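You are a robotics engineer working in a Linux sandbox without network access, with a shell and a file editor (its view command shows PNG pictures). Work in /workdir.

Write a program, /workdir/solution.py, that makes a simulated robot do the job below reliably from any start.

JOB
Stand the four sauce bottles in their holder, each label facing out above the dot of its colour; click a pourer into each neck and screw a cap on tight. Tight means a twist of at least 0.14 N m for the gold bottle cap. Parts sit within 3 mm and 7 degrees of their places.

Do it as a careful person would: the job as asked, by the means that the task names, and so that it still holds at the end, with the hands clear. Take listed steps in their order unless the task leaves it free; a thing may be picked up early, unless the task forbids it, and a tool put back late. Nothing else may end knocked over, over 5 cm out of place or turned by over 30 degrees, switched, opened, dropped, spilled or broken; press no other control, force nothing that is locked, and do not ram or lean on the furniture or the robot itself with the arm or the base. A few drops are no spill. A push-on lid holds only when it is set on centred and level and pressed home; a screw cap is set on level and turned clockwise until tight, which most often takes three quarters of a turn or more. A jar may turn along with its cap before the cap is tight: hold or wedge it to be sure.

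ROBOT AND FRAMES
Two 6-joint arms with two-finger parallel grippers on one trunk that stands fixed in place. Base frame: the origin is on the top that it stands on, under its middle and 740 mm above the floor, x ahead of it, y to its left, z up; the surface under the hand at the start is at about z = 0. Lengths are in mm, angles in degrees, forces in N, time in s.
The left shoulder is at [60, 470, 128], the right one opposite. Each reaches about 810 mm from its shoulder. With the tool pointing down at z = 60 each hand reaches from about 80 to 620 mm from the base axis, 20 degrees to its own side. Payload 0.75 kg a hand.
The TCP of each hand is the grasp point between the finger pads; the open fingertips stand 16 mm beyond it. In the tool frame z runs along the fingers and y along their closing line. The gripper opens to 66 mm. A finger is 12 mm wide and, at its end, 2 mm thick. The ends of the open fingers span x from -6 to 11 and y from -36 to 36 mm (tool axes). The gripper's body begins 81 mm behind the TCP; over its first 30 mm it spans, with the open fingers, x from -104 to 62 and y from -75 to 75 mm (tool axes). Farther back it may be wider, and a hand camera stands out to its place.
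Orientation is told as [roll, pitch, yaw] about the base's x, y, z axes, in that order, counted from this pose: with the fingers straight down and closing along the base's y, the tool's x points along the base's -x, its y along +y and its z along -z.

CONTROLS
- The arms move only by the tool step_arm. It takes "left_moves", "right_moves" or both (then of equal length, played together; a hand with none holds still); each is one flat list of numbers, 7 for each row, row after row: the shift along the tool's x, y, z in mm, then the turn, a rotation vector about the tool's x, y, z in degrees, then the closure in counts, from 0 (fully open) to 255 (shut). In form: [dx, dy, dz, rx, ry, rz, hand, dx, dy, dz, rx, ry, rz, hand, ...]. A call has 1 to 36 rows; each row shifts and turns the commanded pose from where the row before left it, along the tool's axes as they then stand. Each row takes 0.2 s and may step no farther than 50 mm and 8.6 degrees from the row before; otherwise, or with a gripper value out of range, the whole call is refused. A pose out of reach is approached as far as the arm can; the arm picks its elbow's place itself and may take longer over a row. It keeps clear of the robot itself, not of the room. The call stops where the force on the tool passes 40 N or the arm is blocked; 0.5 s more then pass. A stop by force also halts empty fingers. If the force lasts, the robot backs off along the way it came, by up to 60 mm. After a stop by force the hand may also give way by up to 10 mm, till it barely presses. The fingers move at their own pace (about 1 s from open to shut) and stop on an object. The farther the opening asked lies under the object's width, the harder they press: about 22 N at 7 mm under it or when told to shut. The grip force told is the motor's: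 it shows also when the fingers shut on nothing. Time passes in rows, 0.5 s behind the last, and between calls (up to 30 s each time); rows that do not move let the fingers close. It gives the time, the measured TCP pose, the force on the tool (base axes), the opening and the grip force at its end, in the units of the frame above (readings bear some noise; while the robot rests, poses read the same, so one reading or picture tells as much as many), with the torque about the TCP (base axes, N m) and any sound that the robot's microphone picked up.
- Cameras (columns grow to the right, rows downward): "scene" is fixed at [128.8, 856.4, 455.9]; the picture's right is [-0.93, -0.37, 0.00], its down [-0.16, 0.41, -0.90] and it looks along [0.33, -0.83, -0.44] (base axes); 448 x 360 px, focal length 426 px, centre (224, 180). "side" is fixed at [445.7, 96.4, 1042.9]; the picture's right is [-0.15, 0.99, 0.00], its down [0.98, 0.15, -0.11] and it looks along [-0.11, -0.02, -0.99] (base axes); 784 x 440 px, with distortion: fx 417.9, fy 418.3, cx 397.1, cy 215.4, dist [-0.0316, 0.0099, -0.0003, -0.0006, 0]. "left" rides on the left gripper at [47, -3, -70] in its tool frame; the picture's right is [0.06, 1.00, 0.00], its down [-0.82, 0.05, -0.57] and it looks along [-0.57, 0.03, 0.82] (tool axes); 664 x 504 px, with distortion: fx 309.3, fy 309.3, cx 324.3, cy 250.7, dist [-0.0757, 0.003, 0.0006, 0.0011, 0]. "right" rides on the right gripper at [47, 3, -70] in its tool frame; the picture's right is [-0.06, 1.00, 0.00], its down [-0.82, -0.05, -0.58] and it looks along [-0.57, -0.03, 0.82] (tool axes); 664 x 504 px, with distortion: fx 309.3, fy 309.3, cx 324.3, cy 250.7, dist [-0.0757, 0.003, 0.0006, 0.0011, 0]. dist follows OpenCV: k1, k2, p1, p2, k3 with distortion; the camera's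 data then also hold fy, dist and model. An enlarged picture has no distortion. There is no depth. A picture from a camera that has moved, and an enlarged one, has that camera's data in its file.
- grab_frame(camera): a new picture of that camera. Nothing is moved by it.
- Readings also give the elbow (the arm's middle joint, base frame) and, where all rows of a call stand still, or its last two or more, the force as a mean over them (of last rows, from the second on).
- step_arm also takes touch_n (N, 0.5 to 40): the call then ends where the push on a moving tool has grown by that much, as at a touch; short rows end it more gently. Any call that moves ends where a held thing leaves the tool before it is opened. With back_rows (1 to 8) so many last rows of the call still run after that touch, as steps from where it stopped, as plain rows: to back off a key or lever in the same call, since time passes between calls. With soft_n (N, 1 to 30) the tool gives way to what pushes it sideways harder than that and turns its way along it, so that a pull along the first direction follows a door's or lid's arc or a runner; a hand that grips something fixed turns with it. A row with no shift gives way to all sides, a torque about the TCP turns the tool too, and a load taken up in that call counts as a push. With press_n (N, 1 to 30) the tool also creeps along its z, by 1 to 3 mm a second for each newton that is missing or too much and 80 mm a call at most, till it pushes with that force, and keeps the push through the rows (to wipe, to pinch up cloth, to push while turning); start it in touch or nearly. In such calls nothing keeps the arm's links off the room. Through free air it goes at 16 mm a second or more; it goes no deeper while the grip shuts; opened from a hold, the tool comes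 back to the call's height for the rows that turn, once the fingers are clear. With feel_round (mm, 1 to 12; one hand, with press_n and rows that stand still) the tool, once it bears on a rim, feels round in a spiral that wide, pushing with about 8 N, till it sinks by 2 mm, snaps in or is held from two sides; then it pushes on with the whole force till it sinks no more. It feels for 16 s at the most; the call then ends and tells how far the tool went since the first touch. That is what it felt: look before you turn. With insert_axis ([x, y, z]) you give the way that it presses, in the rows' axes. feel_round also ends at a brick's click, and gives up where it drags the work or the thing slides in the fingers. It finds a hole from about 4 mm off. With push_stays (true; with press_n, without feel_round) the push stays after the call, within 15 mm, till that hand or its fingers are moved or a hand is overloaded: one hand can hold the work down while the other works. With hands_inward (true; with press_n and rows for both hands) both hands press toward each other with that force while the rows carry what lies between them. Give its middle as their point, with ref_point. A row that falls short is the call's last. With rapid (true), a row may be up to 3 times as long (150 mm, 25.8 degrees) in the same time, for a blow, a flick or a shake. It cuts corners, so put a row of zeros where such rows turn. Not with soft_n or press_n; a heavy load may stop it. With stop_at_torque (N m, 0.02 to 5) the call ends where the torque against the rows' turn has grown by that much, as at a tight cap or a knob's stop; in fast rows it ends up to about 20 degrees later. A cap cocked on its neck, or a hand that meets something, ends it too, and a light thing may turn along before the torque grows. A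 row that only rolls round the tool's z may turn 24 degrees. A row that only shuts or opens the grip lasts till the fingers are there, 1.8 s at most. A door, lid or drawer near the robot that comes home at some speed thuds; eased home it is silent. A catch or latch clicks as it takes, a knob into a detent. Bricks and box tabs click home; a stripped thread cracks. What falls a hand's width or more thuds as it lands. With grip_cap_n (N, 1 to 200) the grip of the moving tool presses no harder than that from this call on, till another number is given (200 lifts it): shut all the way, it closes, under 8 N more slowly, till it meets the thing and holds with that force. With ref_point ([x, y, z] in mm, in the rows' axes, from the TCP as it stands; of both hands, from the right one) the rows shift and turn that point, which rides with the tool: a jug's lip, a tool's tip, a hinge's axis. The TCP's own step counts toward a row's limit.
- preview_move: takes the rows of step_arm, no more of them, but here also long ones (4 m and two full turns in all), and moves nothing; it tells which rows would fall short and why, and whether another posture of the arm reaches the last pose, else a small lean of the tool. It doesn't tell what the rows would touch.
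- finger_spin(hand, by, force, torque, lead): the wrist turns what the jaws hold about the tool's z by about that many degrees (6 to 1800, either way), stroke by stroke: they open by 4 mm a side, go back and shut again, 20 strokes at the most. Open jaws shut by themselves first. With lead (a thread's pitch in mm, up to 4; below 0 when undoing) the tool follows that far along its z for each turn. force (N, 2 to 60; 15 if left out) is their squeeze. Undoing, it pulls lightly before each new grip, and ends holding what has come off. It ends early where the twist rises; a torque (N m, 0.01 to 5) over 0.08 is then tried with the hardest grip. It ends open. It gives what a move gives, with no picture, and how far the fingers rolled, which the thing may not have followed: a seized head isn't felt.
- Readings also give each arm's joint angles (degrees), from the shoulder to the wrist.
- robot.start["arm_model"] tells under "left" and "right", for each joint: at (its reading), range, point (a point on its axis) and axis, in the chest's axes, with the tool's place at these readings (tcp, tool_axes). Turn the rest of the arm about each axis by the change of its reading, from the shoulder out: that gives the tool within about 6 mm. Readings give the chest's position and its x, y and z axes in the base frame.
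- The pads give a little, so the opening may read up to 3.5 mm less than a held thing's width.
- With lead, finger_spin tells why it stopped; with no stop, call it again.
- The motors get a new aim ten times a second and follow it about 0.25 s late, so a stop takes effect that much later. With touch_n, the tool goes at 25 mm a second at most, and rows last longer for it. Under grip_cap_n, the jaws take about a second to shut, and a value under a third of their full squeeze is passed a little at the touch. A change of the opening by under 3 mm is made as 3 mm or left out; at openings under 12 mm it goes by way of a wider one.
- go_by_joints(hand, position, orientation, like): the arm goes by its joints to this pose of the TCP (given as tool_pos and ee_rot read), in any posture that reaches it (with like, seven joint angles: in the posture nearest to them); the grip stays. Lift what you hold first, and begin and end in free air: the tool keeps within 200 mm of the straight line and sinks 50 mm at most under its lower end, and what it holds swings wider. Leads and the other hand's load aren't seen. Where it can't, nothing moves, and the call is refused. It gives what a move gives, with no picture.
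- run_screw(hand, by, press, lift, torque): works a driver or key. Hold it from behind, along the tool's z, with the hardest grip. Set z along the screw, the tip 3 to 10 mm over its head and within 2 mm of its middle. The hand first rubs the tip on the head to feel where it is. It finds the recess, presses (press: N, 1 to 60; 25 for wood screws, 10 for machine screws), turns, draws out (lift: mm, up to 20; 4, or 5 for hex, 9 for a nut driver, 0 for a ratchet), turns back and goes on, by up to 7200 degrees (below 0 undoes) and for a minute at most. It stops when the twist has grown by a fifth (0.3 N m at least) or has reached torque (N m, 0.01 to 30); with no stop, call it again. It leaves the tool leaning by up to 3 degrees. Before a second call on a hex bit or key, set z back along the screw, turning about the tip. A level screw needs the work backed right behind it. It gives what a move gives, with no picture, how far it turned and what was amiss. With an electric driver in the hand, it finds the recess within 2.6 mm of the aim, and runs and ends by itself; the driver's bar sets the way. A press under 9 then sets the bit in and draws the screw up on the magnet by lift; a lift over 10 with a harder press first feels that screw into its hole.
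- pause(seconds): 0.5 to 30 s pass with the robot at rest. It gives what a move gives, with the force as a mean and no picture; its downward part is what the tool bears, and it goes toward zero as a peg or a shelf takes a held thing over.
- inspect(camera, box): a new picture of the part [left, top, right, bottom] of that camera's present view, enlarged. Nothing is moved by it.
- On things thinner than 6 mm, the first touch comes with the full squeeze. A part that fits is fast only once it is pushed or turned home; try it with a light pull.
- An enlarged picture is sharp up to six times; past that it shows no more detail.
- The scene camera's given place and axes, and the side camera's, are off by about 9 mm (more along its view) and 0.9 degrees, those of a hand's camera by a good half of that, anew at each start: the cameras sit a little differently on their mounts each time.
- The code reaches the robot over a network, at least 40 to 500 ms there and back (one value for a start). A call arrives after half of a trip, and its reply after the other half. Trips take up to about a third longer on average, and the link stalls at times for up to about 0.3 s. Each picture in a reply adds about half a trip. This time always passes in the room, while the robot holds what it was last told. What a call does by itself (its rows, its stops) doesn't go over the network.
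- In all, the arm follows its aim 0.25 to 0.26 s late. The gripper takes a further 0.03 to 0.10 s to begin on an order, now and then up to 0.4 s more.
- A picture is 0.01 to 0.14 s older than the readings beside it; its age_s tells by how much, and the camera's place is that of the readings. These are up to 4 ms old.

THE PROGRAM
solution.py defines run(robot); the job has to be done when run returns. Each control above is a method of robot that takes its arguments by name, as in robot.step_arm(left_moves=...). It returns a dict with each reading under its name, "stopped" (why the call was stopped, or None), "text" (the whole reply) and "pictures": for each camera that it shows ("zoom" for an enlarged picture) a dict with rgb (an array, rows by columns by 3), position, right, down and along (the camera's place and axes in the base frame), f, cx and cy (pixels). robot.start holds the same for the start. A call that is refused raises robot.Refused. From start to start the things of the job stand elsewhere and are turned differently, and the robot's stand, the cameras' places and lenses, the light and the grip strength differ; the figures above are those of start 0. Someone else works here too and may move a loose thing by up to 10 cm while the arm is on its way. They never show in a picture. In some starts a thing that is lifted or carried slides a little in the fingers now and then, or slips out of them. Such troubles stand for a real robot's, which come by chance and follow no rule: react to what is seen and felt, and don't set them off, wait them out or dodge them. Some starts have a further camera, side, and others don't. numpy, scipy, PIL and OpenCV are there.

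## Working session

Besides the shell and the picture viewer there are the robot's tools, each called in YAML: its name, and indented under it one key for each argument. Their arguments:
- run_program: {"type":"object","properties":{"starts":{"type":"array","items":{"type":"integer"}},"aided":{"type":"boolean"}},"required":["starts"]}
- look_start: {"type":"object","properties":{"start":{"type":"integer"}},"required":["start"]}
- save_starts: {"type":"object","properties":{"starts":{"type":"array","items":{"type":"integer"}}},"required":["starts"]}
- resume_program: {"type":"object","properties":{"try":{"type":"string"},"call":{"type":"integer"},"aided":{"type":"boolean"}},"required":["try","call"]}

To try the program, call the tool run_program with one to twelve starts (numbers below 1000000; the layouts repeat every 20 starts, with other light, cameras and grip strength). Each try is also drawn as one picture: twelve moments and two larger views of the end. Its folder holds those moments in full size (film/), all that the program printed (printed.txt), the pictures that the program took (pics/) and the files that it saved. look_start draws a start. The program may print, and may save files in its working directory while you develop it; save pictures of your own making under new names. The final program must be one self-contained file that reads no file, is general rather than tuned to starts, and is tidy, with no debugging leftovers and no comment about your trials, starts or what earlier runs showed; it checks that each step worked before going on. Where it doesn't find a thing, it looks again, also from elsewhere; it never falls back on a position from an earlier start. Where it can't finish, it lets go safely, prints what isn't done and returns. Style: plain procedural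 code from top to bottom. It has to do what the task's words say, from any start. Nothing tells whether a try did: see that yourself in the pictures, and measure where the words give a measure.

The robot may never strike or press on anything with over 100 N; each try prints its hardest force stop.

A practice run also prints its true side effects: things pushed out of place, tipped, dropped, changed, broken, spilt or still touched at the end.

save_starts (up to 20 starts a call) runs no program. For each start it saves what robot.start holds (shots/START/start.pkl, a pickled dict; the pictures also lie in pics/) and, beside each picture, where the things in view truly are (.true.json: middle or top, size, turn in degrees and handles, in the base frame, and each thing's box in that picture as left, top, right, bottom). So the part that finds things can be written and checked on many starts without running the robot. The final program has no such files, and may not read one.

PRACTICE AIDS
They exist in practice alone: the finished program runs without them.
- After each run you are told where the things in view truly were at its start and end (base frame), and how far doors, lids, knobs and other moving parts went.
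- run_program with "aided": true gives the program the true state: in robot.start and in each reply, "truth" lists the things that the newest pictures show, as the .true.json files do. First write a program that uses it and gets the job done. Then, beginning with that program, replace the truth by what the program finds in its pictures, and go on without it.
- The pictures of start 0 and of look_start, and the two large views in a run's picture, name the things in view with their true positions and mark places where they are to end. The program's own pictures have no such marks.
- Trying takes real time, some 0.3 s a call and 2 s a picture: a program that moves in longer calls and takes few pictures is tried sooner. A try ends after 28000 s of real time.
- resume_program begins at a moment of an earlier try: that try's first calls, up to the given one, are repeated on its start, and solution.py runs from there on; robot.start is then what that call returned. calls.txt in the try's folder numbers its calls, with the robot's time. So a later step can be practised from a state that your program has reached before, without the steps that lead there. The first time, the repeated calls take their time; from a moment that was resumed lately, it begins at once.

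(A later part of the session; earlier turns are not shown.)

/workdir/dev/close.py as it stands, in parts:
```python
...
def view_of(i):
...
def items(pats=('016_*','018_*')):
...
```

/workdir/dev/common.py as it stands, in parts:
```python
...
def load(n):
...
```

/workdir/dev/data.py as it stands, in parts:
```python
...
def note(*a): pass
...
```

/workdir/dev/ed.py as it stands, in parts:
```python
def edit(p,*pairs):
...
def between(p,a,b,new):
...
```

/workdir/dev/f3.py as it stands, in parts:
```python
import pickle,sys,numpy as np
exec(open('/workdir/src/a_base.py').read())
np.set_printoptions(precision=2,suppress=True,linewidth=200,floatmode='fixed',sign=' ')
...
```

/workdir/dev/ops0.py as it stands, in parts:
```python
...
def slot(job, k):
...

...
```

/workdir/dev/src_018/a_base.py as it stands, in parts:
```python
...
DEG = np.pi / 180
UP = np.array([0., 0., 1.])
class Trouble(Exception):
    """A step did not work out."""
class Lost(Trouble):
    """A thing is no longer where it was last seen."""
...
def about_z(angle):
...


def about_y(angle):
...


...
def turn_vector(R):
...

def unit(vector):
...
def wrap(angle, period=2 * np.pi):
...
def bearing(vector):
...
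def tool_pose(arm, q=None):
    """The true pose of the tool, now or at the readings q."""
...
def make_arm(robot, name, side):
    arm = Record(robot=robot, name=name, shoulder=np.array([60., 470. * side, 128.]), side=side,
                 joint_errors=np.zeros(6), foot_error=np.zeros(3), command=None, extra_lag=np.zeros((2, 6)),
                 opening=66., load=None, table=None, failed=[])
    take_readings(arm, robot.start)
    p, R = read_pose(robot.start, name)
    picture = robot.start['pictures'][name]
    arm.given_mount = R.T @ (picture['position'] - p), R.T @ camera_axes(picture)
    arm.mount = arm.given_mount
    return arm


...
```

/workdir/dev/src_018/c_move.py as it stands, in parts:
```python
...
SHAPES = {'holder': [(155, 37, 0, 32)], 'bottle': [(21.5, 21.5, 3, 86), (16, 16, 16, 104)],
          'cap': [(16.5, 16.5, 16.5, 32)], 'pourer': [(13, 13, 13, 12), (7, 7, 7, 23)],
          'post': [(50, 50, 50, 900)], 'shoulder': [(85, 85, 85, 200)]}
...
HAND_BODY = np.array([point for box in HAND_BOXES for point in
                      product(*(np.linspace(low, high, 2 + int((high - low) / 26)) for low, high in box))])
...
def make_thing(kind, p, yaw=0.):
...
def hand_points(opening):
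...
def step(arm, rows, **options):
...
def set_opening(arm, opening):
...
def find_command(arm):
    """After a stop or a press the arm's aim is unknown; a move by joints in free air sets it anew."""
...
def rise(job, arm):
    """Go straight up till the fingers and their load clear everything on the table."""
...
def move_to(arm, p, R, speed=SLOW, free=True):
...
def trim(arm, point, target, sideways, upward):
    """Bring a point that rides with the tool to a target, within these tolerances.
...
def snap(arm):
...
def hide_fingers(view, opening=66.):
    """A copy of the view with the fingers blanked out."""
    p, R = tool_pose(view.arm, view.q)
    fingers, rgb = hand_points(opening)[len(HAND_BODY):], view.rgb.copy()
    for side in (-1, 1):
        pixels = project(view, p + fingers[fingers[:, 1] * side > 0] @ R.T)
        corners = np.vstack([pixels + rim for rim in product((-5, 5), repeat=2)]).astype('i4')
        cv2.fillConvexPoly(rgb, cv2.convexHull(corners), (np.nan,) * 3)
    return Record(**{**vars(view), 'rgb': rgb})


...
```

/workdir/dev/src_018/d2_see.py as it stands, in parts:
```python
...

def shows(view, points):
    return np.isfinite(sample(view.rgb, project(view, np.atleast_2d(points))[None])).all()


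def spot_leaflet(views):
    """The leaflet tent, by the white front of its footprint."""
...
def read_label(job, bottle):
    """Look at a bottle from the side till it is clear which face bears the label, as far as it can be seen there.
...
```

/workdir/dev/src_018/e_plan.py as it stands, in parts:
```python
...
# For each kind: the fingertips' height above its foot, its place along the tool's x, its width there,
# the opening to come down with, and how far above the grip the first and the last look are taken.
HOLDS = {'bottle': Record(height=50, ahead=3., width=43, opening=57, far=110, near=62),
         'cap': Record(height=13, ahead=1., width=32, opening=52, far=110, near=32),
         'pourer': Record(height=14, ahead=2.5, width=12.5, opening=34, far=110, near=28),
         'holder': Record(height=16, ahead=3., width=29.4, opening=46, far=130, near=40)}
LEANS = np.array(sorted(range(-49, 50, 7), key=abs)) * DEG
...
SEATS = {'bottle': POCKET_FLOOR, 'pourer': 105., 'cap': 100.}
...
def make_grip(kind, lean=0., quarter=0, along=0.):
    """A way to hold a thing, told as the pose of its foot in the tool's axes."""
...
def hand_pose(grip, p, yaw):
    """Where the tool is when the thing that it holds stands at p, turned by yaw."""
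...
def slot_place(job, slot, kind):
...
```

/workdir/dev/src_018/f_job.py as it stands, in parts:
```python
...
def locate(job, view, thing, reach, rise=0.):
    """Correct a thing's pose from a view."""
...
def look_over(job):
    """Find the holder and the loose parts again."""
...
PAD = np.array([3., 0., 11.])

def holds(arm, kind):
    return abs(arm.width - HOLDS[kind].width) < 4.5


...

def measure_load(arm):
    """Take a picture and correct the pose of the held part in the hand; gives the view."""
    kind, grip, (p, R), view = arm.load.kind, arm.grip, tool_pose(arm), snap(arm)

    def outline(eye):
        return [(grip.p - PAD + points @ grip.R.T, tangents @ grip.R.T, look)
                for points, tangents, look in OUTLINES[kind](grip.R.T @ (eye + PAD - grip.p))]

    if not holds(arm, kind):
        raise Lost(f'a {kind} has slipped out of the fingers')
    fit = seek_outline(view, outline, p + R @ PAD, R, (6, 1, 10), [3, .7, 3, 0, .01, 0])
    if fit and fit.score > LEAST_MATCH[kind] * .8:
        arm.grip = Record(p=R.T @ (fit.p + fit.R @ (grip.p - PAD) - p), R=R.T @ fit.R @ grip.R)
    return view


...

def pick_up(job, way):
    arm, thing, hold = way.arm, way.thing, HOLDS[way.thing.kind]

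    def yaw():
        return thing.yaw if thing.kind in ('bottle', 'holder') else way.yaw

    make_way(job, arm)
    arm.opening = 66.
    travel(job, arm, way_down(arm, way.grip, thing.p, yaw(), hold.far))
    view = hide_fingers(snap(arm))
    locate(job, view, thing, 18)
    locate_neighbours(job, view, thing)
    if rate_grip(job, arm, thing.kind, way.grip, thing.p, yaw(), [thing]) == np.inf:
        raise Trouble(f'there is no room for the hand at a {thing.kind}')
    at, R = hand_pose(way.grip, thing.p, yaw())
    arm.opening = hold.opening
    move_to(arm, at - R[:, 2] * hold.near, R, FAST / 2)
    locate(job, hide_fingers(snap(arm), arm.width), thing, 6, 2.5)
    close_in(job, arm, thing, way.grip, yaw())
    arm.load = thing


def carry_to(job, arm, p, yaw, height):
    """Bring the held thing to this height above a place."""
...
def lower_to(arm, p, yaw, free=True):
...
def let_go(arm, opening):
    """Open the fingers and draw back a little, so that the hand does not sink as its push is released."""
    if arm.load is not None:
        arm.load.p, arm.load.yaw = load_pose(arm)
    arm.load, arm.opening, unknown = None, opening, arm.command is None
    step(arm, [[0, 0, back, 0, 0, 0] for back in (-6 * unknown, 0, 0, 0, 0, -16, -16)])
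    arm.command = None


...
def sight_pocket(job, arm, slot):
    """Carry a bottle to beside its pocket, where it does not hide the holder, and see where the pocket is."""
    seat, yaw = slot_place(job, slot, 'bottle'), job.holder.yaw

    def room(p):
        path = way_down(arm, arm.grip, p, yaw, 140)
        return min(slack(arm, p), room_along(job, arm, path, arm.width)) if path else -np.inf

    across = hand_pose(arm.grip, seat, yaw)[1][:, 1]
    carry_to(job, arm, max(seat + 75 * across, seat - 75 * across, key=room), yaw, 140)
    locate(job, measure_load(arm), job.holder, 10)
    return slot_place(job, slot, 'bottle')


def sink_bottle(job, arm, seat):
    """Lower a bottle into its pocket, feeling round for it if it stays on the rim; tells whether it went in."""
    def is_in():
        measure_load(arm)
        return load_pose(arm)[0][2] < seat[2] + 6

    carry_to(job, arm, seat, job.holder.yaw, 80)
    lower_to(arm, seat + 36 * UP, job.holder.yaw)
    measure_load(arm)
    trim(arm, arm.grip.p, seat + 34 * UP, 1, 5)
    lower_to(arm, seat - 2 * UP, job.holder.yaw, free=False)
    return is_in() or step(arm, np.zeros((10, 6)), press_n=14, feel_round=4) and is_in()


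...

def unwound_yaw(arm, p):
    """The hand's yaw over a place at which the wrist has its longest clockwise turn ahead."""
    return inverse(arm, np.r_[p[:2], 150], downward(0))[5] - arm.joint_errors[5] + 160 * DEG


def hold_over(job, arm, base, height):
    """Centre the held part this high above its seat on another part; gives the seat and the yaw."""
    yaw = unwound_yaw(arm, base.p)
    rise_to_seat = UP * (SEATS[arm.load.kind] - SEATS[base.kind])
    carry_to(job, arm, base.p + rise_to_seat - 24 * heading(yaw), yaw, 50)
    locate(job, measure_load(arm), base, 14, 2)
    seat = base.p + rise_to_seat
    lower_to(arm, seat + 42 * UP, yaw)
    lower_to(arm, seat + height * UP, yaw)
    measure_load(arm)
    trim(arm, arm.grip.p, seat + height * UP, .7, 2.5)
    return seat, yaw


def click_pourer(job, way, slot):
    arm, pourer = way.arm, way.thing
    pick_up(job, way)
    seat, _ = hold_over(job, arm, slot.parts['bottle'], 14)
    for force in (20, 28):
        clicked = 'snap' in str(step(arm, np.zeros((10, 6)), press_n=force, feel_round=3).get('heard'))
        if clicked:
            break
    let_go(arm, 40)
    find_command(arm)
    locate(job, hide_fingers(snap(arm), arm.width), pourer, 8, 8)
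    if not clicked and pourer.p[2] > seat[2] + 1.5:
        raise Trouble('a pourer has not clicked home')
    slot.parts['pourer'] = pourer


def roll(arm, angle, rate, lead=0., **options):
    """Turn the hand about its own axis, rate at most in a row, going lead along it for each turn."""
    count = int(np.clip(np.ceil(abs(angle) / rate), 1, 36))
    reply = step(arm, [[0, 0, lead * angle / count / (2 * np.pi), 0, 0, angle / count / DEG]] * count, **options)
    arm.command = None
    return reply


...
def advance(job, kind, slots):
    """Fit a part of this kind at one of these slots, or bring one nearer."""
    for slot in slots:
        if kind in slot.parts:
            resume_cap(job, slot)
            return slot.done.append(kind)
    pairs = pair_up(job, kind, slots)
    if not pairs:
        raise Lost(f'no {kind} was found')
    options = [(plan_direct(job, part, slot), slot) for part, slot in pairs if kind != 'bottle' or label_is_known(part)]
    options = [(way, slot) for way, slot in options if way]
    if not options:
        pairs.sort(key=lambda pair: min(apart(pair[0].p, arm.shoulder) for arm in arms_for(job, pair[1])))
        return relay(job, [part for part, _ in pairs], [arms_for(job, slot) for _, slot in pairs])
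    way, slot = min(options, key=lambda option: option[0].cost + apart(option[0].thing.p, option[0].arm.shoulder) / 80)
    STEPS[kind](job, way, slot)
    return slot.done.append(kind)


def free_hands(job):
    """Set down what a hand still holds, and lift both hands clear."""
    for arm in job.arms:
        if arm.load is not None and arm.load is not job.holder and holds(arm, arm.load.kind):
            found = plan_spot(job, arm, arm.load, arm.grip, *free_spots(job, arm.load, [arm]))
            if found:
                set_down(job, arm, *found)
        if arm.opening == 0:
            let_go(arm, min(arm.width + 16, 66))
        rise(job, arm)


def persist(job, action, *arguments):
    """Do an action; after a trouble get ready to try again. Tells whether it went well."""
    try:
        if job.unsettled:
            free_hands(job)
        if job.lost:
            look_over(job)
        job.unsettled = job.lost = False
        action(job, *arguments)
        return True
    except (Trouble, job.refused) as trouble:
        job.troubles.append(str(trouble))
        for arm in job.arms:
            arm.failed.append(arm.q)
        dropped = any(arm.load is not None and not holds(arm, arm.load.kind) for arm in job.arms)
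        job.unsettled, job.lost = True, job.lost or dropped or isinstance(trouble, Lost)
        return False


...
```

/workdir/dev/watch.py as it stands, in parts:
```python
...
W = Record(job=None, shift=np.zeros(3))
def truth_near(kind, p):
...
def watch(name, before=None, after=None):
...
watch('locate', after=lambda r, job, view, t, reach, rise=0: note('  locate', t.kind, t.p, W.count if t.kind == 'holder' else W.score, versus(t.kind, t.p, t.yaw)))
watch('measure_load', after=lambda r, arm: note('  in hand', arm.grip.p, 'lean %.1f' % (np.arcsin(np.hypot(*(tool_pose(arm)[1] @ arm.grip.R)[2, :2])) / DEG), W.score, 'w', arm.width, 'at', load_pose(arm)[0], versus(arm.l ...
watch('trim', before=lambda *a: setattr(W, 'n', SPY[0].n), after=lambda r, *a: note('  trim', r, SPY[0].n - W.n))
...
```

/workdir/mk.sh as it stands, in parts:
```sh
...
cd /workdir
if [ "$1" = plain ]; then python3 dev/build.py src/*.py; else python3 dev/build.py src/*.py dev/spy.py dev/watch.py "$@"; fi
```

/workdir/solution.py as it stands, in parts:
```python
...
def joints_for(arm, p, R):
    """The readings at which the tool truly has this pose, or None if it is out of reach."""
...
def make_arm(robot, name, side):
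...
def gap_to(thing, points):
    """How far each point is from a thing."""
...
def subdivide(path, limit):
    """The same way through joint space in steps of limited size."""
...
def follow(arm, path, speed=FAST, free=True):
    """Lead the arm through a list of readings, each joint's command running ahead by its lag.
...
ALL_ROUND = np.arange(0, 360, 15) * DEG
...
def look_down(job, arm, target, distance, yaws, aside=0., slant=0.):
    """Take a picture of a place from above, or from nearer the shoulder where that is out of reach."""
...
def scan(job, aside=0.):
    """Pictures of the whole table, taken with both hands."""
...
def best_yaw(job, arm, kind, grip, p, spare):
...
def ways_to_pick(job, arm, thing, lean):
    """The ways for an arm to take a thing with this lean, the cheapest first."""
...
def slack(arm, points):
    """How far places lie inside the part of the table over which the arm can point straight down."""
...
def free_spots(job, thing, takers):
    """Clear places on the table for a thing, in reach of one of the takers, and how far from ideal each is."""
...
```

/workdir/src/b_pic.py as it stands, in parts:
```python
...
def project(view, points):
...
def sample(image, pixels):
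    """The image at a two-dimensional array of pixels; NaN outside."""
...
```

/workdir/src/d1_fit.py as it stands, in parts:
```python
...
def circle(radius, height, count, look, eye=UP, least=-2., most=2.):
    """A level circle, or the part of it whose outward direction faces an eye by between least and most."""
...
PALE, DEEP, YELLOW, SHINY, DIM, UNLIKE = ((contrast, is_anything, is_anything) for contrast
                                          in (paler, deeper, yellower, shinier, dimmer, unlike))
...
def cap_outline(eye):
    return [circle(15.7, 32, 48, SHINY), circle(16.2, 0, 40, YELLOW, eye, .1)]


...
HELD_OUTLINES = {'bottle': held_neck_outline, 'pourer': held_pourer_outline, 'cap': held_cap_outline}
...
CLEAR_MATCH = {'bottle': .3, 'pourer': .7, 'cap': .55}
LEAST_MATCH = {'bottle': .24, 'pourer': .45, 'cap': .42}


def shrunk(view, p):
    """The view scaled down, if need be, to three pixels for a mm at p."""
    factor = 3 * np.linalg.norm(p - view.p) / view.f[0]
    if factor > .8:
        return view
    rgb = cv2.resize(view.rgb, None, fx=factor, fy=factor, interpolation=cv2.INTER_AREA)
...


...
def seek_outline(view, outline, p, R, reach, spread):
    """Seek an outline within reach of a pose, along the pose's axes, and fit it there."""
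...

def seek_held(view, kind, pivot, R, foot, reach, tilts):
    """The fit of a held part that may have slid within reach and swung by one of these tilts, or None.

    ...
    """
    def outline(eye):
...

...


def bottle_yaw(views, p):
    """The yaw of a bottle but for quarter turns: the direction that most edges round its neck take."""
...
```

View /workdir/view/a.png

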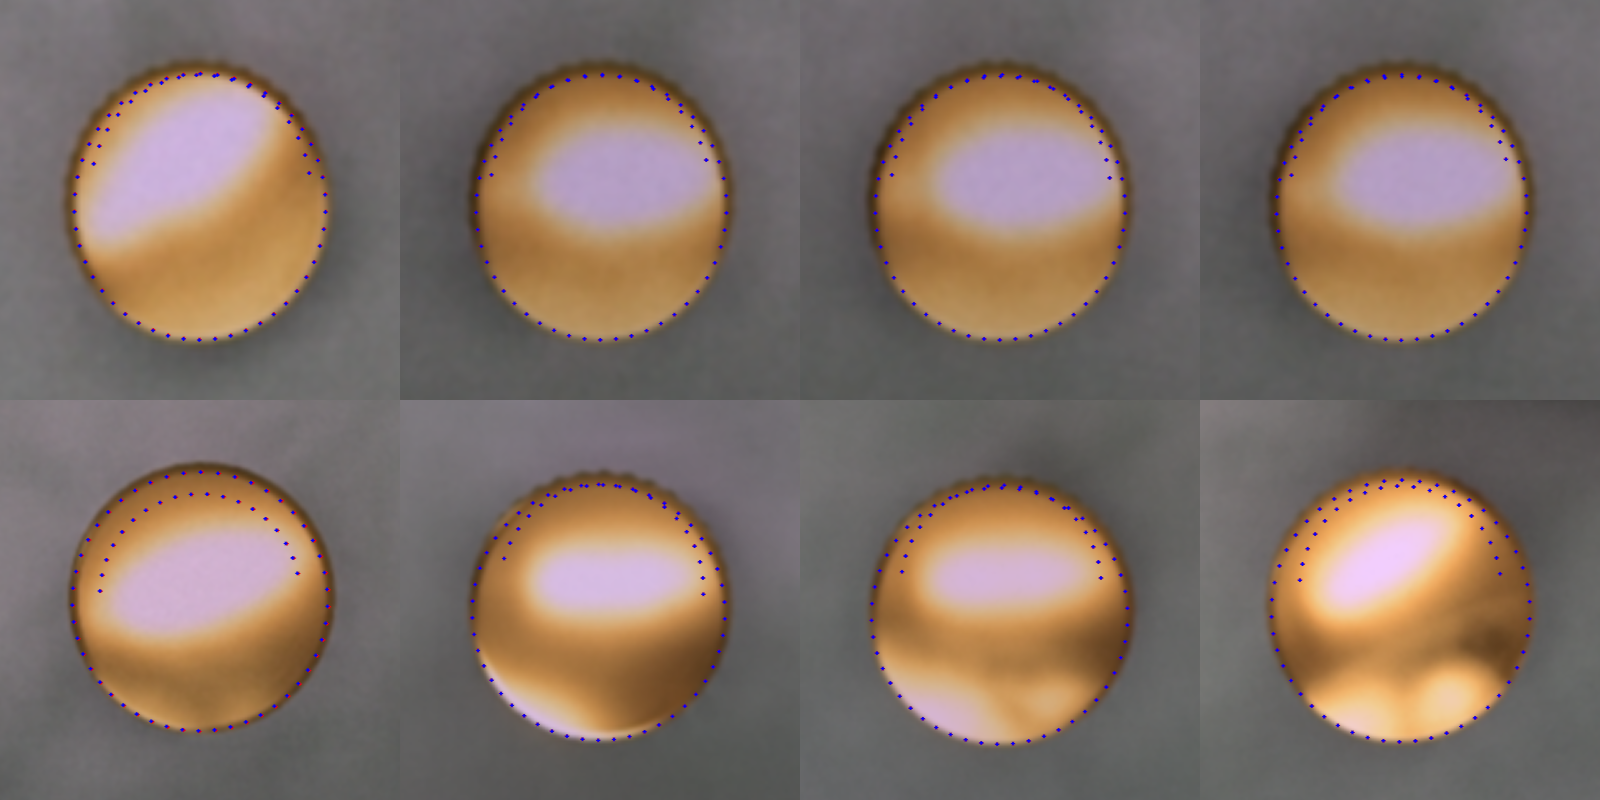

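```bash
cd /workdir && cat > /tmp/e4.py <<'E'
exec(open('/workdir/dev/ed.py').read())
edit('src/d1_fit.py',('circle(16.2, 0, 40, YELLOW, eye, .1)]','circle(16.2, 0, 40, YELLOW, eye, 20 / (1 + np.hypot(*eye[:2])))]'),
("'pourer': .45, 'cap': .42}","'pourer': .4, 'cap': .42}"))
between('src/d1_fit.py','def seek_held(','def bottle_yaw(','''def seek_held(view, kind, pivot, R, foot, reach):
    """The fit of a held part that may have slid by up to reach or swung about the closing line, or None.

    R has its z along the part and its y along the closing line; foot is told in these axes from the pivot.
    """
    def outline(eye):
        return [(foot + points, tangents, look) for points, tangents, look in HELD_OUTLINES[kind](eye - foot)]

    top = pivot + R @ (foot + UP * SHAPES[kind][-1][3])
    if unit(view.p - top) @ R[:, 2] < .25 or not shows(view, top):
        return None
    view = shrunk(view, top)
    best = seek_outline(view, outline, pivot, R, (4, 1, reach), [3, .7, 3, 0, .003, 0])
    least = max(best.score + .15 if best else 0, .55)
    for tilt in np.r_[-9:0, 1:10] * 4 * DEG if least < .78 else ():
        fit = seek_outline(view, outline, pivot, R @ about_y(tilt), (5, 0, reach), [3, .7, 3, 0, .03, 0])
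        if fit and fit.score > least:
            best, least = fit, fit.score
    return best if best and best.score > .4 else None


''')
edit('src/d1_fit.py',('def shrunk(','''def shows(view, points):
    return np.isfinite(sample(view.rgb, project(view, np.atleast_2d(points))[None])).all()


def shrunk('''))
edit('src/d2_see.py',('''def shows(view, points):
    return np.isfinite(sample(view.rgb, project(view, np.atleast_2d(points))[None])).all()


''',''))
edit('src/c_move.py',('''    fingers, rgb = hand_points(opening)[len(HAND_BODY):], view.rgb.copy()
    for side in (-1, 1):
        pixels = project(view, p + fingers[fingers[:, 1] * side > 0] @ R.T)
''','''    fingers, rgb = hand_points(opening)[len(HAND_BODY):], view.rgb.copy()
    fingers = fingers[(p + fingers @ R.T - view.p) @ view.R[:, 2] > 8]
    for side in (-1, 1):
        pixels = project(view, p + fingers[fingers[:, 1] * side > 0] @ R.T)
'''))
edit('src/e_plan.py',('''# the opening to come down with, and how far above the grip the first and the last look are taken.
HOLDS = {'bottle': Record(height=50, ahead=3., width=43, opening=57, far=110, near=62),
         'cap': Record(height=13, ahead=1., width=32, opening=52, far=110, near=32),
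         'pourer': Record(height=14, ahead=2.5, width=12.5, opening=34, far=110, near=28),
         'holder': Record(height=16, ahead=3., width=29.4, opening=46, far=130, near=40)}''',
'''# the opening to come down with, and how far above the grip the first and the last look are taken.
HOLDS = {'bottle': Record(height=50, ahead=3., width=43, opening=57, far=110, near=62),
         'cap': Record(height=13, ahead=1., width=32, opening=52, far=110, near=32),
         'pourer': Record(height=14, ahead=2.5, width=12.5, opening=34, far=110, near=28),
         'holder': Record(height=16, ahead=3., width=29.4, opening=46, far=130, near=40)}'''))
between('src/f_job.py','def holds(','def pick_up(','''def holds(arm):
    return abs(arm.width - arm.held_width) < 4.5


def load_pose(arm):
    p, R = tool_pose(arm)
    return p + R @ arm.grip.p, bearing((R @ arm.grip.R)[:, 0])


def load_tilt(arm):
    return np.arccos(min((tool_pose(arm)[1] @ arm.grip.R)[2, 2], 1))


def measure_load(arm, view):
    """Correct the pose of the held part in the hand from a view; tells whether it was seen."""
    kind, grip, (p, R) = arm.load.kind, arm.grip, tool_pose(arm)
    if not holds(arm):
        raise Lost(f'a {kind} has slipped out of the fingers')
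    own = about_y(np.arctan2(grip.R[0, 2], grip.R[2, 2]))
    foot = own.T @ (grip.p - PAD)
    fit = kind in SEATS and seek_held(view, kind, p + R @ PAD, R @ own, foot, 5 if kind == 'pourer' else 14)
    if fit:
        arm.grip = Record(p=R.T @ (fit.p + fit.R @ foot - p), R=R.T @ fit.R @ own.T @ grip.R)
    return bool(fit)


def close_in(job, arm, thing, grip, yaw):
    """From just above a thing, put the fingers round it and shut them."""
    at, R = hand_pose(grip, thing.p, yaw)
    move_to(arm, at, R)
    trim(arm, PAD, at + R @ PAD, 1.2, 1.5 if thing.kind == 'pourer' else 3)
    set_opening(arm, 0)
    arm.held_width = HOLDS[thing.kind].width
    if not holds(arm):
        raise Lost(f'the fingers missed a {thing.kind}')
    p, actual = tool_pose(arm)
    swung, shift = about_y(turn_vector(actual.T @ R)[1]), actual.T @ (at + R @ PAD - p) - PAD
    arm.grip = Record(p=PAD + shift * [1, 0, 1] + swung @ (grip.p - PAD), R=swung @ grip.R)


''')
edit('src/f_job.py',('''    arm.load, arm.opening, unknown = None, opening, arm.command is None
    step(arm, [[0, 0, back, 0, 0, 0] for back in (-6 * unknown, 0, 0, 0, 0, -16, -16)])
''','''    arm.load, arm.opening = None, opening
    step(arm, [[0, 0, back, 0, 0, 0] for back in (-6 if arm.command is None else -4, 0, 0, 0, 0, -16, -16)])
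'''),
('''    measure_load(arm)
    lower_to(arm, spot - 2 * UP, yaw, free=False)
''','''    measure_load(arm, snap(arm))
    lower_to(arm, spot + 12 * UP, yaw)
    lower_to(arm, spot - UP, yaw, free=False)
'''),
('''    locate(job, measure_load(arm), job.holder, 10)
''','''    view = snap(arm)
    measure_load(arm, view)
    locate(job, view, job.holder, 10)
'''),
('''    locate(job, measure_load(arm), base, 14, 2)
''','''    view = snap(arm)
    measure_load(arm, view)
    locate(job, view, base, 14, 2)
'''),
('''    measure_load(arm)
    trim(arm, arm.grip.p, seat + height * UP, .7, 2.5)
''','''    measure_load(arm, snap(arm))
    trim(arm, arm.grip.p, seat + height * UP, .7, 2.5)
'''),
('''and holds(arm, arm.load.kind):''','''and holds(arm):'''),
('''not holds(arm, arm.load.kind) for''','''not holds(arm) for'''))
between('src/f_job.py','def sink_bottle(','def unwound_yaw(','''def stands_over(arm, seat):
    """How high the held part stands over its seat; infinite if it is askew or cannot be seen."""
    upright = measure_load(arm, snap(arm)) and load_tilt(arm) < 5 * DEG
    return load_pose(arm)[0][2] - seat[2] if upright else np.inf


def sink_bottle(job, arm, seat):
    """Lower a bottle into its pocket, feeling round for it if it stays on the rim; tells whether it went in."""
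    carry_to(job, arm, seat, job.holder.yaw, 80)
    lower_to(arm, seat + 36 * UP, job.holder.yaw)
    measure_load(arm, snap(arm))
    trim(arm, arm.grip.p, seat + 34 * UP, 1, 5)
    lower_to(arm, seat - 2 * UP, job.holder.yaw, free=False)
    height = stands_over(arm, seat)
    if 6 < height < np.inf:
        step(arm, np.zeros((10, 6)), press_n=12, feel_round=4)
        height = stands_over(arm, seat)
    return height < 6


def stand_bottle(job, way, slot):
    arm, bottle = way.arm, way.thing
    pick_up(job, way)
    if not sink_bottle(job, arm, sight_pocket(job, arm, slot)):
        raise Lost('a bottle does not go into its pocket')
    seat = slot_place(job, slot, 'bottle')
    let_go(arm, 54)
    rise(job, arm)
    bottle.p = seat
    locate(job, hide_fingers(snap(arm), arm.width), bottle, 6)
    bottle.faces = np.array([.25, 0, 0, 0])
    read_label(job, bottle)
    if abs(wrap(bottle.yaw - job.holder.yaw)) > 40 * DEG:
        raise Trouble('a label does not face out')
    bottle.p, bottle.yaw = seat, job.holder.yaw
    slot.parts['bottle'] = bottle


''')
between('src/f_job.py','def click_pourer(','def roll(','''def press_pourer(job, arm, bottle):
    """Press the held pourer into a neck; tells whether it clicked or is seen to be home."""
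    seat, _ = hold_over(job, arm, bottle, 14)
    for force in (20, 28):
        if 'snap' in str(step(arm, np.zeros((10, 6)), press_n=force, feel_round=3).get('heard')):
            return True
    return stands_over(arm, seat) < 1.5


def click_pourer(job, way, slot):
    arm, pourer, bottle = way.arm, way.thing, slot.parts['bottle']
    pick_up(job, way)
    if not any(press_pourer(job, arm, bottle) for _ in range(2)):
        raise Trouble('a pourer does not click home')
    let_go(arm, 40)
    find_command(arm)
    locate(job, hide_fingers(snap(arm), arm.width), pourer, 8, 8)
    if pourer.p[2] > bottle.p[2] + SEATS['pourer'] - SEATS['bottle'] + 4:
        raise Trouble('a pourer is not home')
    slot.parts['pourer'] = pourer


''')
edit('src/a_base.py',("opening=66., load=None,","opening=66., load=None, held_width=0.,"))
edit('dev/watch.py',("watch('measure_load', after=lambda r, arm: note('  in hand', arm.grip.p, 'lean %.1f' % (np.arcsin(np.hypot(*(tool_pose(arm)[1] @ arm.grip.R)[2, :2])) / DEG), W.score,",
"watch('seek_held', after=lambda r, *a: setattr(W, 'score', r and round(float(r.score), 2)))\nwatch('measure_load', after=lambda r, arm, view: note('  in hand', arm.grip.p, 'lean %.1f' % (load_tilt(arm) / DEG), W.score,"))
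E
python3 /tmp/e4.py; cat > /tmp/g2.py <<'E'
exec(open('/workdir/dev/close.py').read())
import time
I=[i for i in items() if i.what=='hand'][int(sys.argv[1])::2]
n=0
for i in I:
    kind=i.kind; v=view_of(i); p,R=i.tool
    g=min((make_grip(kind,s*i.lean*DEG) for s in (1,-1)),key=lambda g:-(R@g.R)[2,2])
    arm=v.arm; arm.q=v.q; arm.grip=g; arm.load=make_thing(kind,p); arm.width=arm.held_width=1
    t0=time.time(); ok=measure_load(arm,v); e=(load_pose(arm)[0]-i.true)@about_z(bearing(R[:,0])); n+=1
    if not ok or load_tilt(arm)>3.5*DEG or i.tilt>3 or abs(e[[0,2]]).max()>3.6: print(i.run,i.n,kind,'lean',i.lean,ok,'tilt %.1f true %d'%(load_tilt(arm)/DEG,i.tilt),e,'%.1fs'%(time.time()-t0))
print(n)
E
(python3 /tmp/g2.py 0 > /tmp/o1 & python3 /tmp/g2.py 1 > /tmp/o2; wait; cat /tmp/o1 /tmp/o2 | sort)
```

```text
016_start0 122 bottle lean 42 False tilt 0.3 true 1 [-1.67  0.84  1.5 ] 0.0s
016_start16 120 bottle lean 0 True tilt 3.0 true 4 [-0.99 -2.31  2.02] 0.0s
016_start17 133 bottle lean 0 True tilt 3.7 true 3 [-3.11  0.29  2.98] 0.6s
016_start2 145 bottle lean 0 True tilt 0.3 true 1 [ 3.89  1.73 -0.59] 0.1s
016_start2 148 bottle lean 0 True tilt 0.6 true 1 [ 4.51  1.48 -0.61] 0.0s
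016_start2 178 bottle lean 0 True tilt 1.6 true 2 [ 3.72 -0.05  1.55] 0.0s
016_start2 277 pourer lean 14 True tilt 0.3 true 1 [ 4.58 -1.78 -1.61] 0.0s
016_start2 326 pourer lean 0 True tilt 0.1 true 0 [-4.12  2.51 -0.48] 0.0s
016_start2 564 cap lean 0 True tilt 0.5 true 1 [-4.27  2.5  -1.24] 0.0s
016_start5 340 cap lean 0 True tilt 0.3 true 0 [-2.08  0.32  4.13] 0.0s
016_start5 475 cap lean 0 True tilt 0.2 true 1 [-1.77  0.61  4.56] 0.0s
016_start6 195 bottle lean 0 True tilt 3.2 true 0 [4.37 2.01 1.44] 0.6s
016_start6 198 bottle lean 0 True tilt 2.1 true 2 [4.29 1.77 1.9 ] 0.6s
016_start7 189 pourer lean 7 True tilt 0.0 true 4 [-1.8   0.01 -1.12] 0.0s
018_start10 108 bottle lean 0 True tilt 3.9 true 1 [1.03 4.78 0.82] 0.0s
018_start11 140 bottle lean 0 True tilt 4.6 true 2 [-2.49 -5.44  0.81] 0.0s
018_start12 122 bottle lean 0 True tilt 2.0 true 0 [-4.38  1.79  0.54] 0.0s
018_start12 124 bottle lean 0 True tilt 2.5 true 1 [-4.64  3.33  0.87] 0.0s
018_start14 170 bottle lean 0 False tilt 0.7 true 1 [2.73 0.56 0.5 ] 0.6s
018_start14 282 cap lean 0 True tilt 0.1 true 0 [-1.54  1.3  -5.64] 0.5s
018_start14 341 cap lean 0 True tilt 9.2 true 0 [-6.94  1.79 -6.  ] 0.5s
018_start14 401 cap lean 0 False tilt 0.1 true 0 [ 2.4  -0.89 -0.02] 0.5s
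018_start14 538 cap lean 0 False tilt 0.2 true 0 [ 1.62 -0.5  -2.1 ] 0.5s
018_start15 118 bottle lean 0 True tilt 14.9 true 14 [-14.43  -1.     6.51] 0.6s
018_start15 120 bottle lean 0 True tilt 36.3 true 37 [-31.85  -0.43  13.04] 0.6s
018_start18 96 bottle lean 0 True tilt 1.5 true 2 [ 4.35 -0.65  1.73] 0.0s
018_start26 132 bottle lean 0 True tilt 1.0 true 1 [1.27 1.04 3.75] 0.0s
018_start9 271 bottle lean 0 True tilt 3.7 true 2 [ 2.26 -4.48  0.81] 0.0s
388
388
```

```bash
cd /workdir && sed -i 's/load_tilt(arm) < 5 \* DEG/load_tilt(arm) < 8 * DEG/' src/f_job.py && cat dev/build.py && cat > dev/t_drop.py <<'E'

# ---- practice only: drop parts to see how they come to rest
def drop_things(job, counts):
    rng = np.random.default_rng(int(abs(job.holder.p[0]) * 100))
    for kind, count in counts:
        for thing in [t for t in job.things if t.kind == kind][::-1]:
            if count == 0: break
            ways = [w for arm in job.arms for w in ways_to_pick(job, arm, thing, 0.)[:1]]
            if not ways: continue
            way = min(ways, key=lambda w: w.cost); arm = way.arm
            try:
                pick_up(job, way)
                spots, flaws = free_spots(job, thing, [arm])
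                gaps = np.min([gap_to(o, spots + UP * 10) for o in job.things if o is not thing], 0)
                spot = spots[np.argmax(np.minimum(gaps, 90) + np.minimum(slack(arm, spots), 90) + rng.random(len(spots)) * 25)]
                yaw = best_yaw(job, arm, kind, arm.grip, spot, [thing])[1]
                height = rng.uniform(70, 130)
                carry_to(job, arm, spot, yaw, height)
                p, R = tool_pose(arm); tilt = rng.choice([0, 25, 50] if kind != 'bottle' else [35, 50]) * DEG
                for sign in (1, -1):
                    q = joints_for(arm, p, R @ about_y(sign * tilt))
                    if q is not None: follow(arm, list(subdivide([arm.q, q], 5 * DEG)[1:])); break
                arm.load = None; set_opening(arm, 66); arm.robot.pause(seconds=2); arm.command = None
                view = look_down(job, arm, spot, 300, ALL_ROUND[np.argsort(abs(ALL_ROUND - np.pi))])
                t = truth_near(kind, spot); thing.p = t.p * [1, 1, 0]; count -= 1
                note('DROPPED', kind, 'from', height, tilt / DEG, spot, '->', t.p, 'tilt', t.tilt, 'yaw', t.yaw / DEG)
                for aside in (-.5, .5):
                    look_down(job, arm, thing.p, 280, ALL_ROUND[np.argsort(abs(ALL_ROUND - np.pi))], aside)
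            except Trouble as e:
                note('trouble', e); free_hands(job); look_over(job)
def plain_run(robot):
    arms = [make_arm(robot, 'left', 1), make_arm(robot, 'right', -1)]
    body = [make_thing('post', (0, 0, 0))] + [make_thing('shoulder', arm.shoulder * [1, 1, 0]) for arm in arms]
    job = Record(arms=arms, things=body, slots=[], troubles=[], unsettled=False, lost=False, refused=robot.Refused)
    persist(job, get_bearings)
    persist(job, drop_things, (('pourer', 4), ('cap', 4), ('bottle', 2)))
    note('SCAN'); scan(job); note('SCAN'); scan(job, .4)
    persist(job, park_both)
E
python3 dev/build.py src/*.py dev/spy.py dev/watch.py dev/t_drop.py && python3 -c "import ast;ast.parse(open('/workdir/solution.py').read())"
```

```text
import sys,base64
# build.py file... [--ck runs/x/ck_N.pkl]
a=sys.argv[1:];ck=None
if '--ck' in a: i=a.index('--ck');ck=a[i+1];a=a[:i]+a[i+2:]
s=''.join(('\nRESUME_FLAG=1\n' if ck and 'watch' in f else '')+open('/workdir/'+f).read() for f in a)
if ck: s+='\nRESUME_AT=%s\nRESUME_STATE=%r\n'%(ck.split('_')[-1][:-4],base64.b64encode(open(ck,'rb').read()))
compile(s,'solution.py','exec');open('/workdir/solution.py','w').write(s)
```

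run_program:
  starts: [0,3,9,14,18,36]
  aided: true

```text
start 0: the program ran to its end; ended at 638 s after 348 calls; force stops 0; side effects: none; picture: runs/019_start0/film.png
truly, at the start (base frame, mm): oak bottle holder middle [279.0, 167.0, 16.0], turned 5.0 degrees; chocolate sauce bottle middle [382.0, 40.0, 52.0], turned -35.0 degrees; raspberry sauce bottle middle [415.0, 331.0, 52.0], turned 150.0 degrees; lemon sauce bottle middle [423.0, -207.0, 52.0], turned -32.0 degrees; blueberry sauce bottle middle [668.0, 256.0, 52.0], turned -114.0 degrees; white pourer middle [203.0, 404.0, 12.0], turned -167.0 degrees; white pourer middle [549.0, 384.0, 12.0], turned 173.0 degrees; white pourer middle [486.0, 223.0, 12.0], turned 14.0 degrees; white pourer middle [332.0, 301.0, 12.0], turned -139.0 degrees; gold bottle cap middle [474.0, 54.0, 16.0], turned 38.0 degrees; gold bottle cap middle [381.0, -50.0, 16.0], turned 118.0 degrees; gold bottle cap middle [279.0, -246.0, 16.0], turned -43.0 degrees; gold bottle cap middle [311.0, -62.0, 16.0], turned -65.0 degrees; bottling leaflet middle [650.0, -5.0, 133.0], turned -93.0 degrees
truly, at the end (base frame, mm): oak bottle holder middle [279.0, 167.0, 16.0], turned 5.0 degrees; chocolate sauce bottle middle [446.0, 423.0, 22.0], turned 157.0 degrees; raspberry sauce bottle middle [415.0, 331.0, 52.0], turned 150.0 degrees; lemon sauce bottle middle [343.0, -327.0, 52.0], turned -65.0 degrees; blueberry sauce bottle middle [668.0, 256.0, 52.0], turned -114.0 degrees; white pourer middle [203.0, 404.0, 12.0], turned -167.0 degrees; white pourer middle [447.0, 587.0, 11.0], turned 174.0 degrees; white pourer middle [547.0, 431.0, 12.0], turned 127.0 degrees; white pourer middle [207.0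, 281.0, 11.0], turned -61.0 degrees; gold bottle cap middle [316.0, 299.0, 16.0], turned 176.0 degrees; gold bottle cap middle [330.0, -519.0, 17.0], turned 173.0 degrees; gold bottle cap middle [429.0, -12.0, 17.0], turned -50.0 degrees; gold bottle cap middle [380.0, -53.0, 16.0], turned 43.0 degrees
truly, parts that move: pink mailer left inner wall turns from 90 (shut) to 0 (open) degrees: 0 at the start, 0 to 0 on the way, 0 at the end
troubles: []

start 3: the program ran to its end; ended at 640 s after 312 calls; force stops 0; side effects: none; picture: runs/019_start3/film.png
truly, at the start (base frame, mm): oak bottle holder middle [266.0, -60.0, 16.0], turned 91.0 degrees; chocolate sauce bottle middle [409.0, -2.0, 52.0], turned -138.0 degrees; raspberry sauce bottle middle [379.0, 154.0, 52.0], turned 72.0 degrees; lemon sauce bottle middle [411.0, -266.0, 52.0], turned -98.0 degrees; blueberry sauce bottle middle [439.0, 297.0, 52.0], turned 12.0 degrees; white pourer middle [287.0, 300.0, 12.0], turned -70.0 degrees; white pourer middle [157.0, 85.0, 12.0], turned -51.0 degrees; white pourer middle [542.0, 238.0, 12.0], turned 168.0 degrees; white pourer middle [397.0, 68.0, 12.0], turned -7.0 degrees; gold bottle cap middle [475.0, -351.0, 16.0], turned 147.0 degrees; gold bottle cap middle [313.0, -276.0, 16.0], turned -110.0 degrees; gold bottle cap middle [391.0, -110.0, 16.0], turned -74.0 degrees; gold bottle cap middle [386.0, -366.0, 16.0], turned -39.0 degrees
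truly, at the end (base frame, mm): oak bottle holder middle [266.0, -60.0, 16.0], turned 91.0 degrees; chocolate sauce bottle middle [409.0, -2.0, 52.0], turned -138.0 degrees; raspberry sauce bottle middle [376.0, 155.0, 52.0], turned 71.0 degrees; lemon sauce bottle middle [333.0, -387.0, 52.0], turned -77.0 degrees; blueberry sauce bottle middle [446.0, 416.0, 22.0], turned -130.0 degrees; white pourer middle [291.0, 431.0, 13.0], turned -91.0 degrees; white pourer middle [157.0, 85.0, 12.0], turned -51.0 degrees; white pourer middle [239.0, 360.0, 12.0], turned 90.0 degrees; white pourer middle [328.0, 225.0, 12.0], turned 40.0 degrees; gold bottle cap middle [241.0, -417.0, 17.0], turned 93.0 degrees; gold bottle cap middle [337.0, -258.0, 17.0], turned -33.0 degrees; gold bottle cap middle [406.0, -148.0, 16.0], turned -5.0 degrees; gold bottle cap middle [419.0, -359.0, 17.0], turned -75.0 degrees
troubles: []

start 9: the program ran to its end; ended at 494 s after 295 calls; force stops 0; side effects: none; picture: runs/019_start9/film.png
truly, at the start (base frame, mm): oak bottle holder middle [363.0, 92.0, 16.0], turned -178.0 degrees; chocolate sauce bottle middle [464.0, -81.0, 52.0], turned -111.0 degrees; raspberry sauce bottle middle [307.0, 229.0, 52.0], turned -2.0 degrees; lemon sauce bottle middle [327.0, -41.0, 52.0], turned -138.0 degrees; blueberry sauce bottle middle [578.0, 361.0, 52.0], turned 180.0 degrees; white pourer middle [439.0, 320.0, 12.0], turned 42.0 degrees; white pourer middle [247.0, 365.0, 12.0], turned 27.0 degrees; white pourer middle [459.0, 188.0, 12.0], turned -54.0 degrees; white pourer middle [473.0, 384.0, 12.0], turned -5.0 degrees; gold bottle cap middle [448.0, -278.0, 16.0], turned -41.0 degrees; gold bottle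 cap middle [497.0, -150.0, 16.0], turned 88.0 degrees; gold bottle cap middle [321.0, -271.0, 16.0], turned -73.0 degrees; gold bottle cap middle [355.0, -122.0, 16.0], turned 46.0 degrees; bottling leaflet middle [652.0, 69.0, 133.0], turned -91.0 degrees
truly, at the end (base frame, mm): oak bottle holder middle [363.0, 92.0, 16.0], turned -178.0 degrees; chocolate sauce bottle middle [320.0, -97.0, 22.0], turned -89.0 degrees; raspberry sauce bottle middle [307.0, 229.0, 52.0], turned -2.0 degrees; lemon sauce bottle middle [326.0, -39.0, 52.0], turned -141.0 degrees; blueberry sauce bottle middle [283.0, 354.0, 22.0], turned -106.0 degrees; white pourer middle [382.0, 547.0, 12.0], turned 73.0 degrees; white pourer middle [356.0, 438.0, 11.0], turned 51.0 degrees; white pourer middle [392.0, 242.0, 13.0], turned 135.0 degrees; white pourer middle [531.0, 556.0, 12.0], turned -135.0 degrees; gold bottle cap middle [376.0, -315.0, 16.0], turned -120.0 degrees; gold bottle cap middle [289.0, -202.0, 16.0], turned -129.0 degrees; gold bottle cap middle [389.0, -253.0, 17.0], turned -58.0 degrees; gold bottle cap middle [436.0, -411.0, 17.0], turned 16.0 degrees
troubles: []

start 14: the program ran to its end; ended at 632 s after 294 calls; force stops 0; side effects: pourer is still touched; picture: runs/019_start14/film.png
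truly, at the start (base frame, mm): oak bottle holder middle [230.0, 187.0, 16.0], turned 3.0 degrees; chocolate sauce bottle middle [298.0, 35.0, 52.0], turned 6.0 degrees; raspberry sauce bottle middle [150.0, 320.0, 52.0], turned -72.0 degrees; lemon sauce bottle middle [365.0, -39.0, 52.0], turned -35.0 degrees; blueberry sauce bottle middle [483.0, 417.0, 52.0], turned 152.0 degrees; white pourer middle [311.0, 398.0, 12.0], turned 176.0 degrees; white pourer middle [410.0, 418.0, 12.0], turned 81.0 degrees; white pourer middle [236.0, 315.0, 12.0], turned -72.0 degrees; white pourer middle [362.0, 399.0, 12.0], turned 81.0 degrees; gold bottle cap middle [206.0, -69.0, 16.0], turned -66.0 degrees; gold bottle cap middle [178.0, -269.0, 16.0], turned 8.0 degrees; gold bottle cap middle [381.0, -134.0, 16.0], turned 125.0 degrees; gold bottle cap middle [316.0, -333.0, 16.0], turned 0.0 degrees; bottling leaflet middle [555.0, 66.0, 133.0], turned -89.0 degrees
truly, at the end (base frame, mm): oak bottle holder middle [230.0, 187.0, 16.0], turned 3.0 degrees; chocolate sauce bottle middle [260.0, 55.0, 52.0], turned 33.0 degrees; raspberry sauce bottle middle [325.0, 322.0, 22.0], turned 163.0 degrees; lemon sauce bottle middle [365.0, -39.0, 52.0], turned -35.0 degrees; blueberry sauce bottle middle [483.0, 417.0, 52.0], turned 152.0 degrees; white pourer middle [470.0, 308.0, 13.0], turned -42.0 degrees; white pourer middle [385.0, 386.0, 11.0], turned 150.0 degrees; white pourer middle [303.0, 273.0, 12.0], turned 86.0 degrees; white pourer middle [174.0, 518.0, 13.0], turned 163.0 degrees; gold bottle cap middle [557.0, -342.0, 16.0], turned -6.0 degrees; gold bottle cap middle [313.0, -189.0, 16.0], turned 103.0 degrees; gold bottle cap middle [443.0, -334.0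, 17.0], turned 38.0 degrees; gold bottle cap middle [287.0, -128.0, 17.0], turned 11.0 degrees
troubles: []

start 18: the program ran to its end; ended at 475 s after 269 calls; force stops 0; side effects: none; picture: runs/019_start18/film.png
truly, at the start (base frame, mm): oak bottle holder middle [361.0, 199.0, 16.0], turned -84.0 degrees; chocolate sauce bottle middle [353.0, -279.0, 52.0], turned -123.0 degrees; raspberry sauce bottle middle [480.0, 151.0, 52.0], turned -83.0 degrees; lemon sauce bottle middle [481.0, -273.0, 52.0], turned -114.0 degrees; blueberry sauce bottle middle [470.0, 338.0, 52.0], turned 28.0 degrees; white pourer middle [259.0, 166.0, 12.0], turned -166.0 degrees; white pourer middle [85.0, 181.0, 12.0], turned -41.0 degrees; white pourer middle [273.0, 393.0, 12.0], turned 122.0 degrees; white pourer middle [448.0, 252.0, 12.0], turned 46.0 degrees; gold bottle cap middle [411.0, -35.0, 16.0], turned -55.0 degrees; gold bottle cap middle [406.0, -122.0, 16.0], turned 146.0 degrees; gold bottle cap middle [468.0, 63.0, 16.0], turned 38.0 degrees; gold bottle cap middle [173.0, 19.0, 16.0], turned -35.0 degrees; bottling leaflet middle [656.0, 21.0, 133.0], turned -90.0 degrees
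truly, at the end (base frame, mm): oak bottle holder middle [361.0, 199.0, 16.0], turned -84.0 degrees; chocolate sauce bottle middle [366.0, -328.0, 22.0], turned -9.0 degrees; raspberry sauce bottle middle [480.0, 151.0, 52.0], turned -83.0 degrees; lemon sauce bottle middle [481.0, -273.0, 52.0], turned -114.0 degrees; blueberry sauce bottle middle [485.0, 404.0, 52.0], turned 2.0 degrees; white pourer middle [186.0, 289.0, 11.0], turned -121.0 degrees; white pourer middle [85.0, 181.0, 12.0], turned -41.0 degrees; white pourer middle [446.0, 305.0, 11.0], turned -27.0 degrees; white pourer middle [264.0, 356.0, 11.0], turned -172.0 degrees; gold bottle cap middle [349.0, -126.0, 17.0], turned -51.0 degrees; gold bottle cap middle [321.0, -424.0, 16.0], turned 67.0 degrees; gold bottle cap middle [202.0, 201.0, 16.0], turned -21.0 degrees; gold bottle cap middle [173.0, 19.0, 16.0], turned -35.0 degrees
troubles: []

start 36: the program ran to its end; ended at 535 s after 253 calls; force stops 0; side effects: none; picture: runs/019_start36/film.png
truly, at the start (base frame, mm): oak bottle holder middle [222.0, -17.0, 16.0], turned -4.0 degrees; chocolate sauce bottle middle [441.0, -401.0, 52.0], turned -54.0 degrees; raspberry sauce bottle middle [259.0, 97.0, 52.0], turned -77.0 degrees; lemon sauce bottle middle [168.0, -303.0, 52.0], turned 66.0 degrees; blueberry sauce bottle middle [97.0, 257.0, 52.0], turned 26.0 degrees; white pourer middle [228.0, 170.0, 12.0], turned -41.0 degrees; white pourer middle [375.0, 254.0, 12.0], turned 107.0 degrees; white pourer middle [300.0, 249.0, 12.0], turned 162.0 degrees; white pourer middle [132.0, 126.0, 12.0], turned -75.0 degrees; gold bottle cap middle [316.0, -295.0, 16.0], turned -141.0 degrees; gold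 bottle cap middle [211.0, -207.0, 16.0], turned 93.0 degrees; gold bottle cap middle [353.0, -382.0, 16.0], turned 31.0 degrees; gold bottle cap middle [126.0, -171.0, 16.0], turned -134.0 degrees; bottling leaflet middle [537.0, -8.0, 133.0], turned -88.0 degrees
truly, at the end (base frame, mm): oak bottle holder middle [222.0, -17.0, 16.0], turned -4.0 degrees; chocolate sauce bottle middle [474.0, -382.0, 52.0], turned -71.0 degrees; raspberry sauce bottle middle [270.0, 174.0, 22.0], turned 122.0 degrees; lemon sauce bottle middle [168.0, -303.0, 52.0], turned 66.0 degrees; blueberry sauce bottle middle [97.0, 257.0, 52.0], turned 26.0 degrees; white pourer middle [383.0, 387.0, 11.0], turned 143.0 degrees; white pourer middle [471.0, 311.0, 12.0], turned -180.0 degrees; white pourer middle [335.0, 261.0, 11.0], turned 136.0 degrees; white pourer middle [132.0, 126.0, 12.0], turned -75.0 degrees; gold bottle cap middle [264.0, -174.0, 17.0], turned -121.0 degrees; gold bottle cap middle [236.0, -157.0, 16.0], turned 125.0 degrees; gold bottle cap middle [384.0, -270.0, 16.0], turned -147.0 degrees; gold bottle cap middle [126.0, -171.0, 16.0], turned -134.0 degrees
troubles: []
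```

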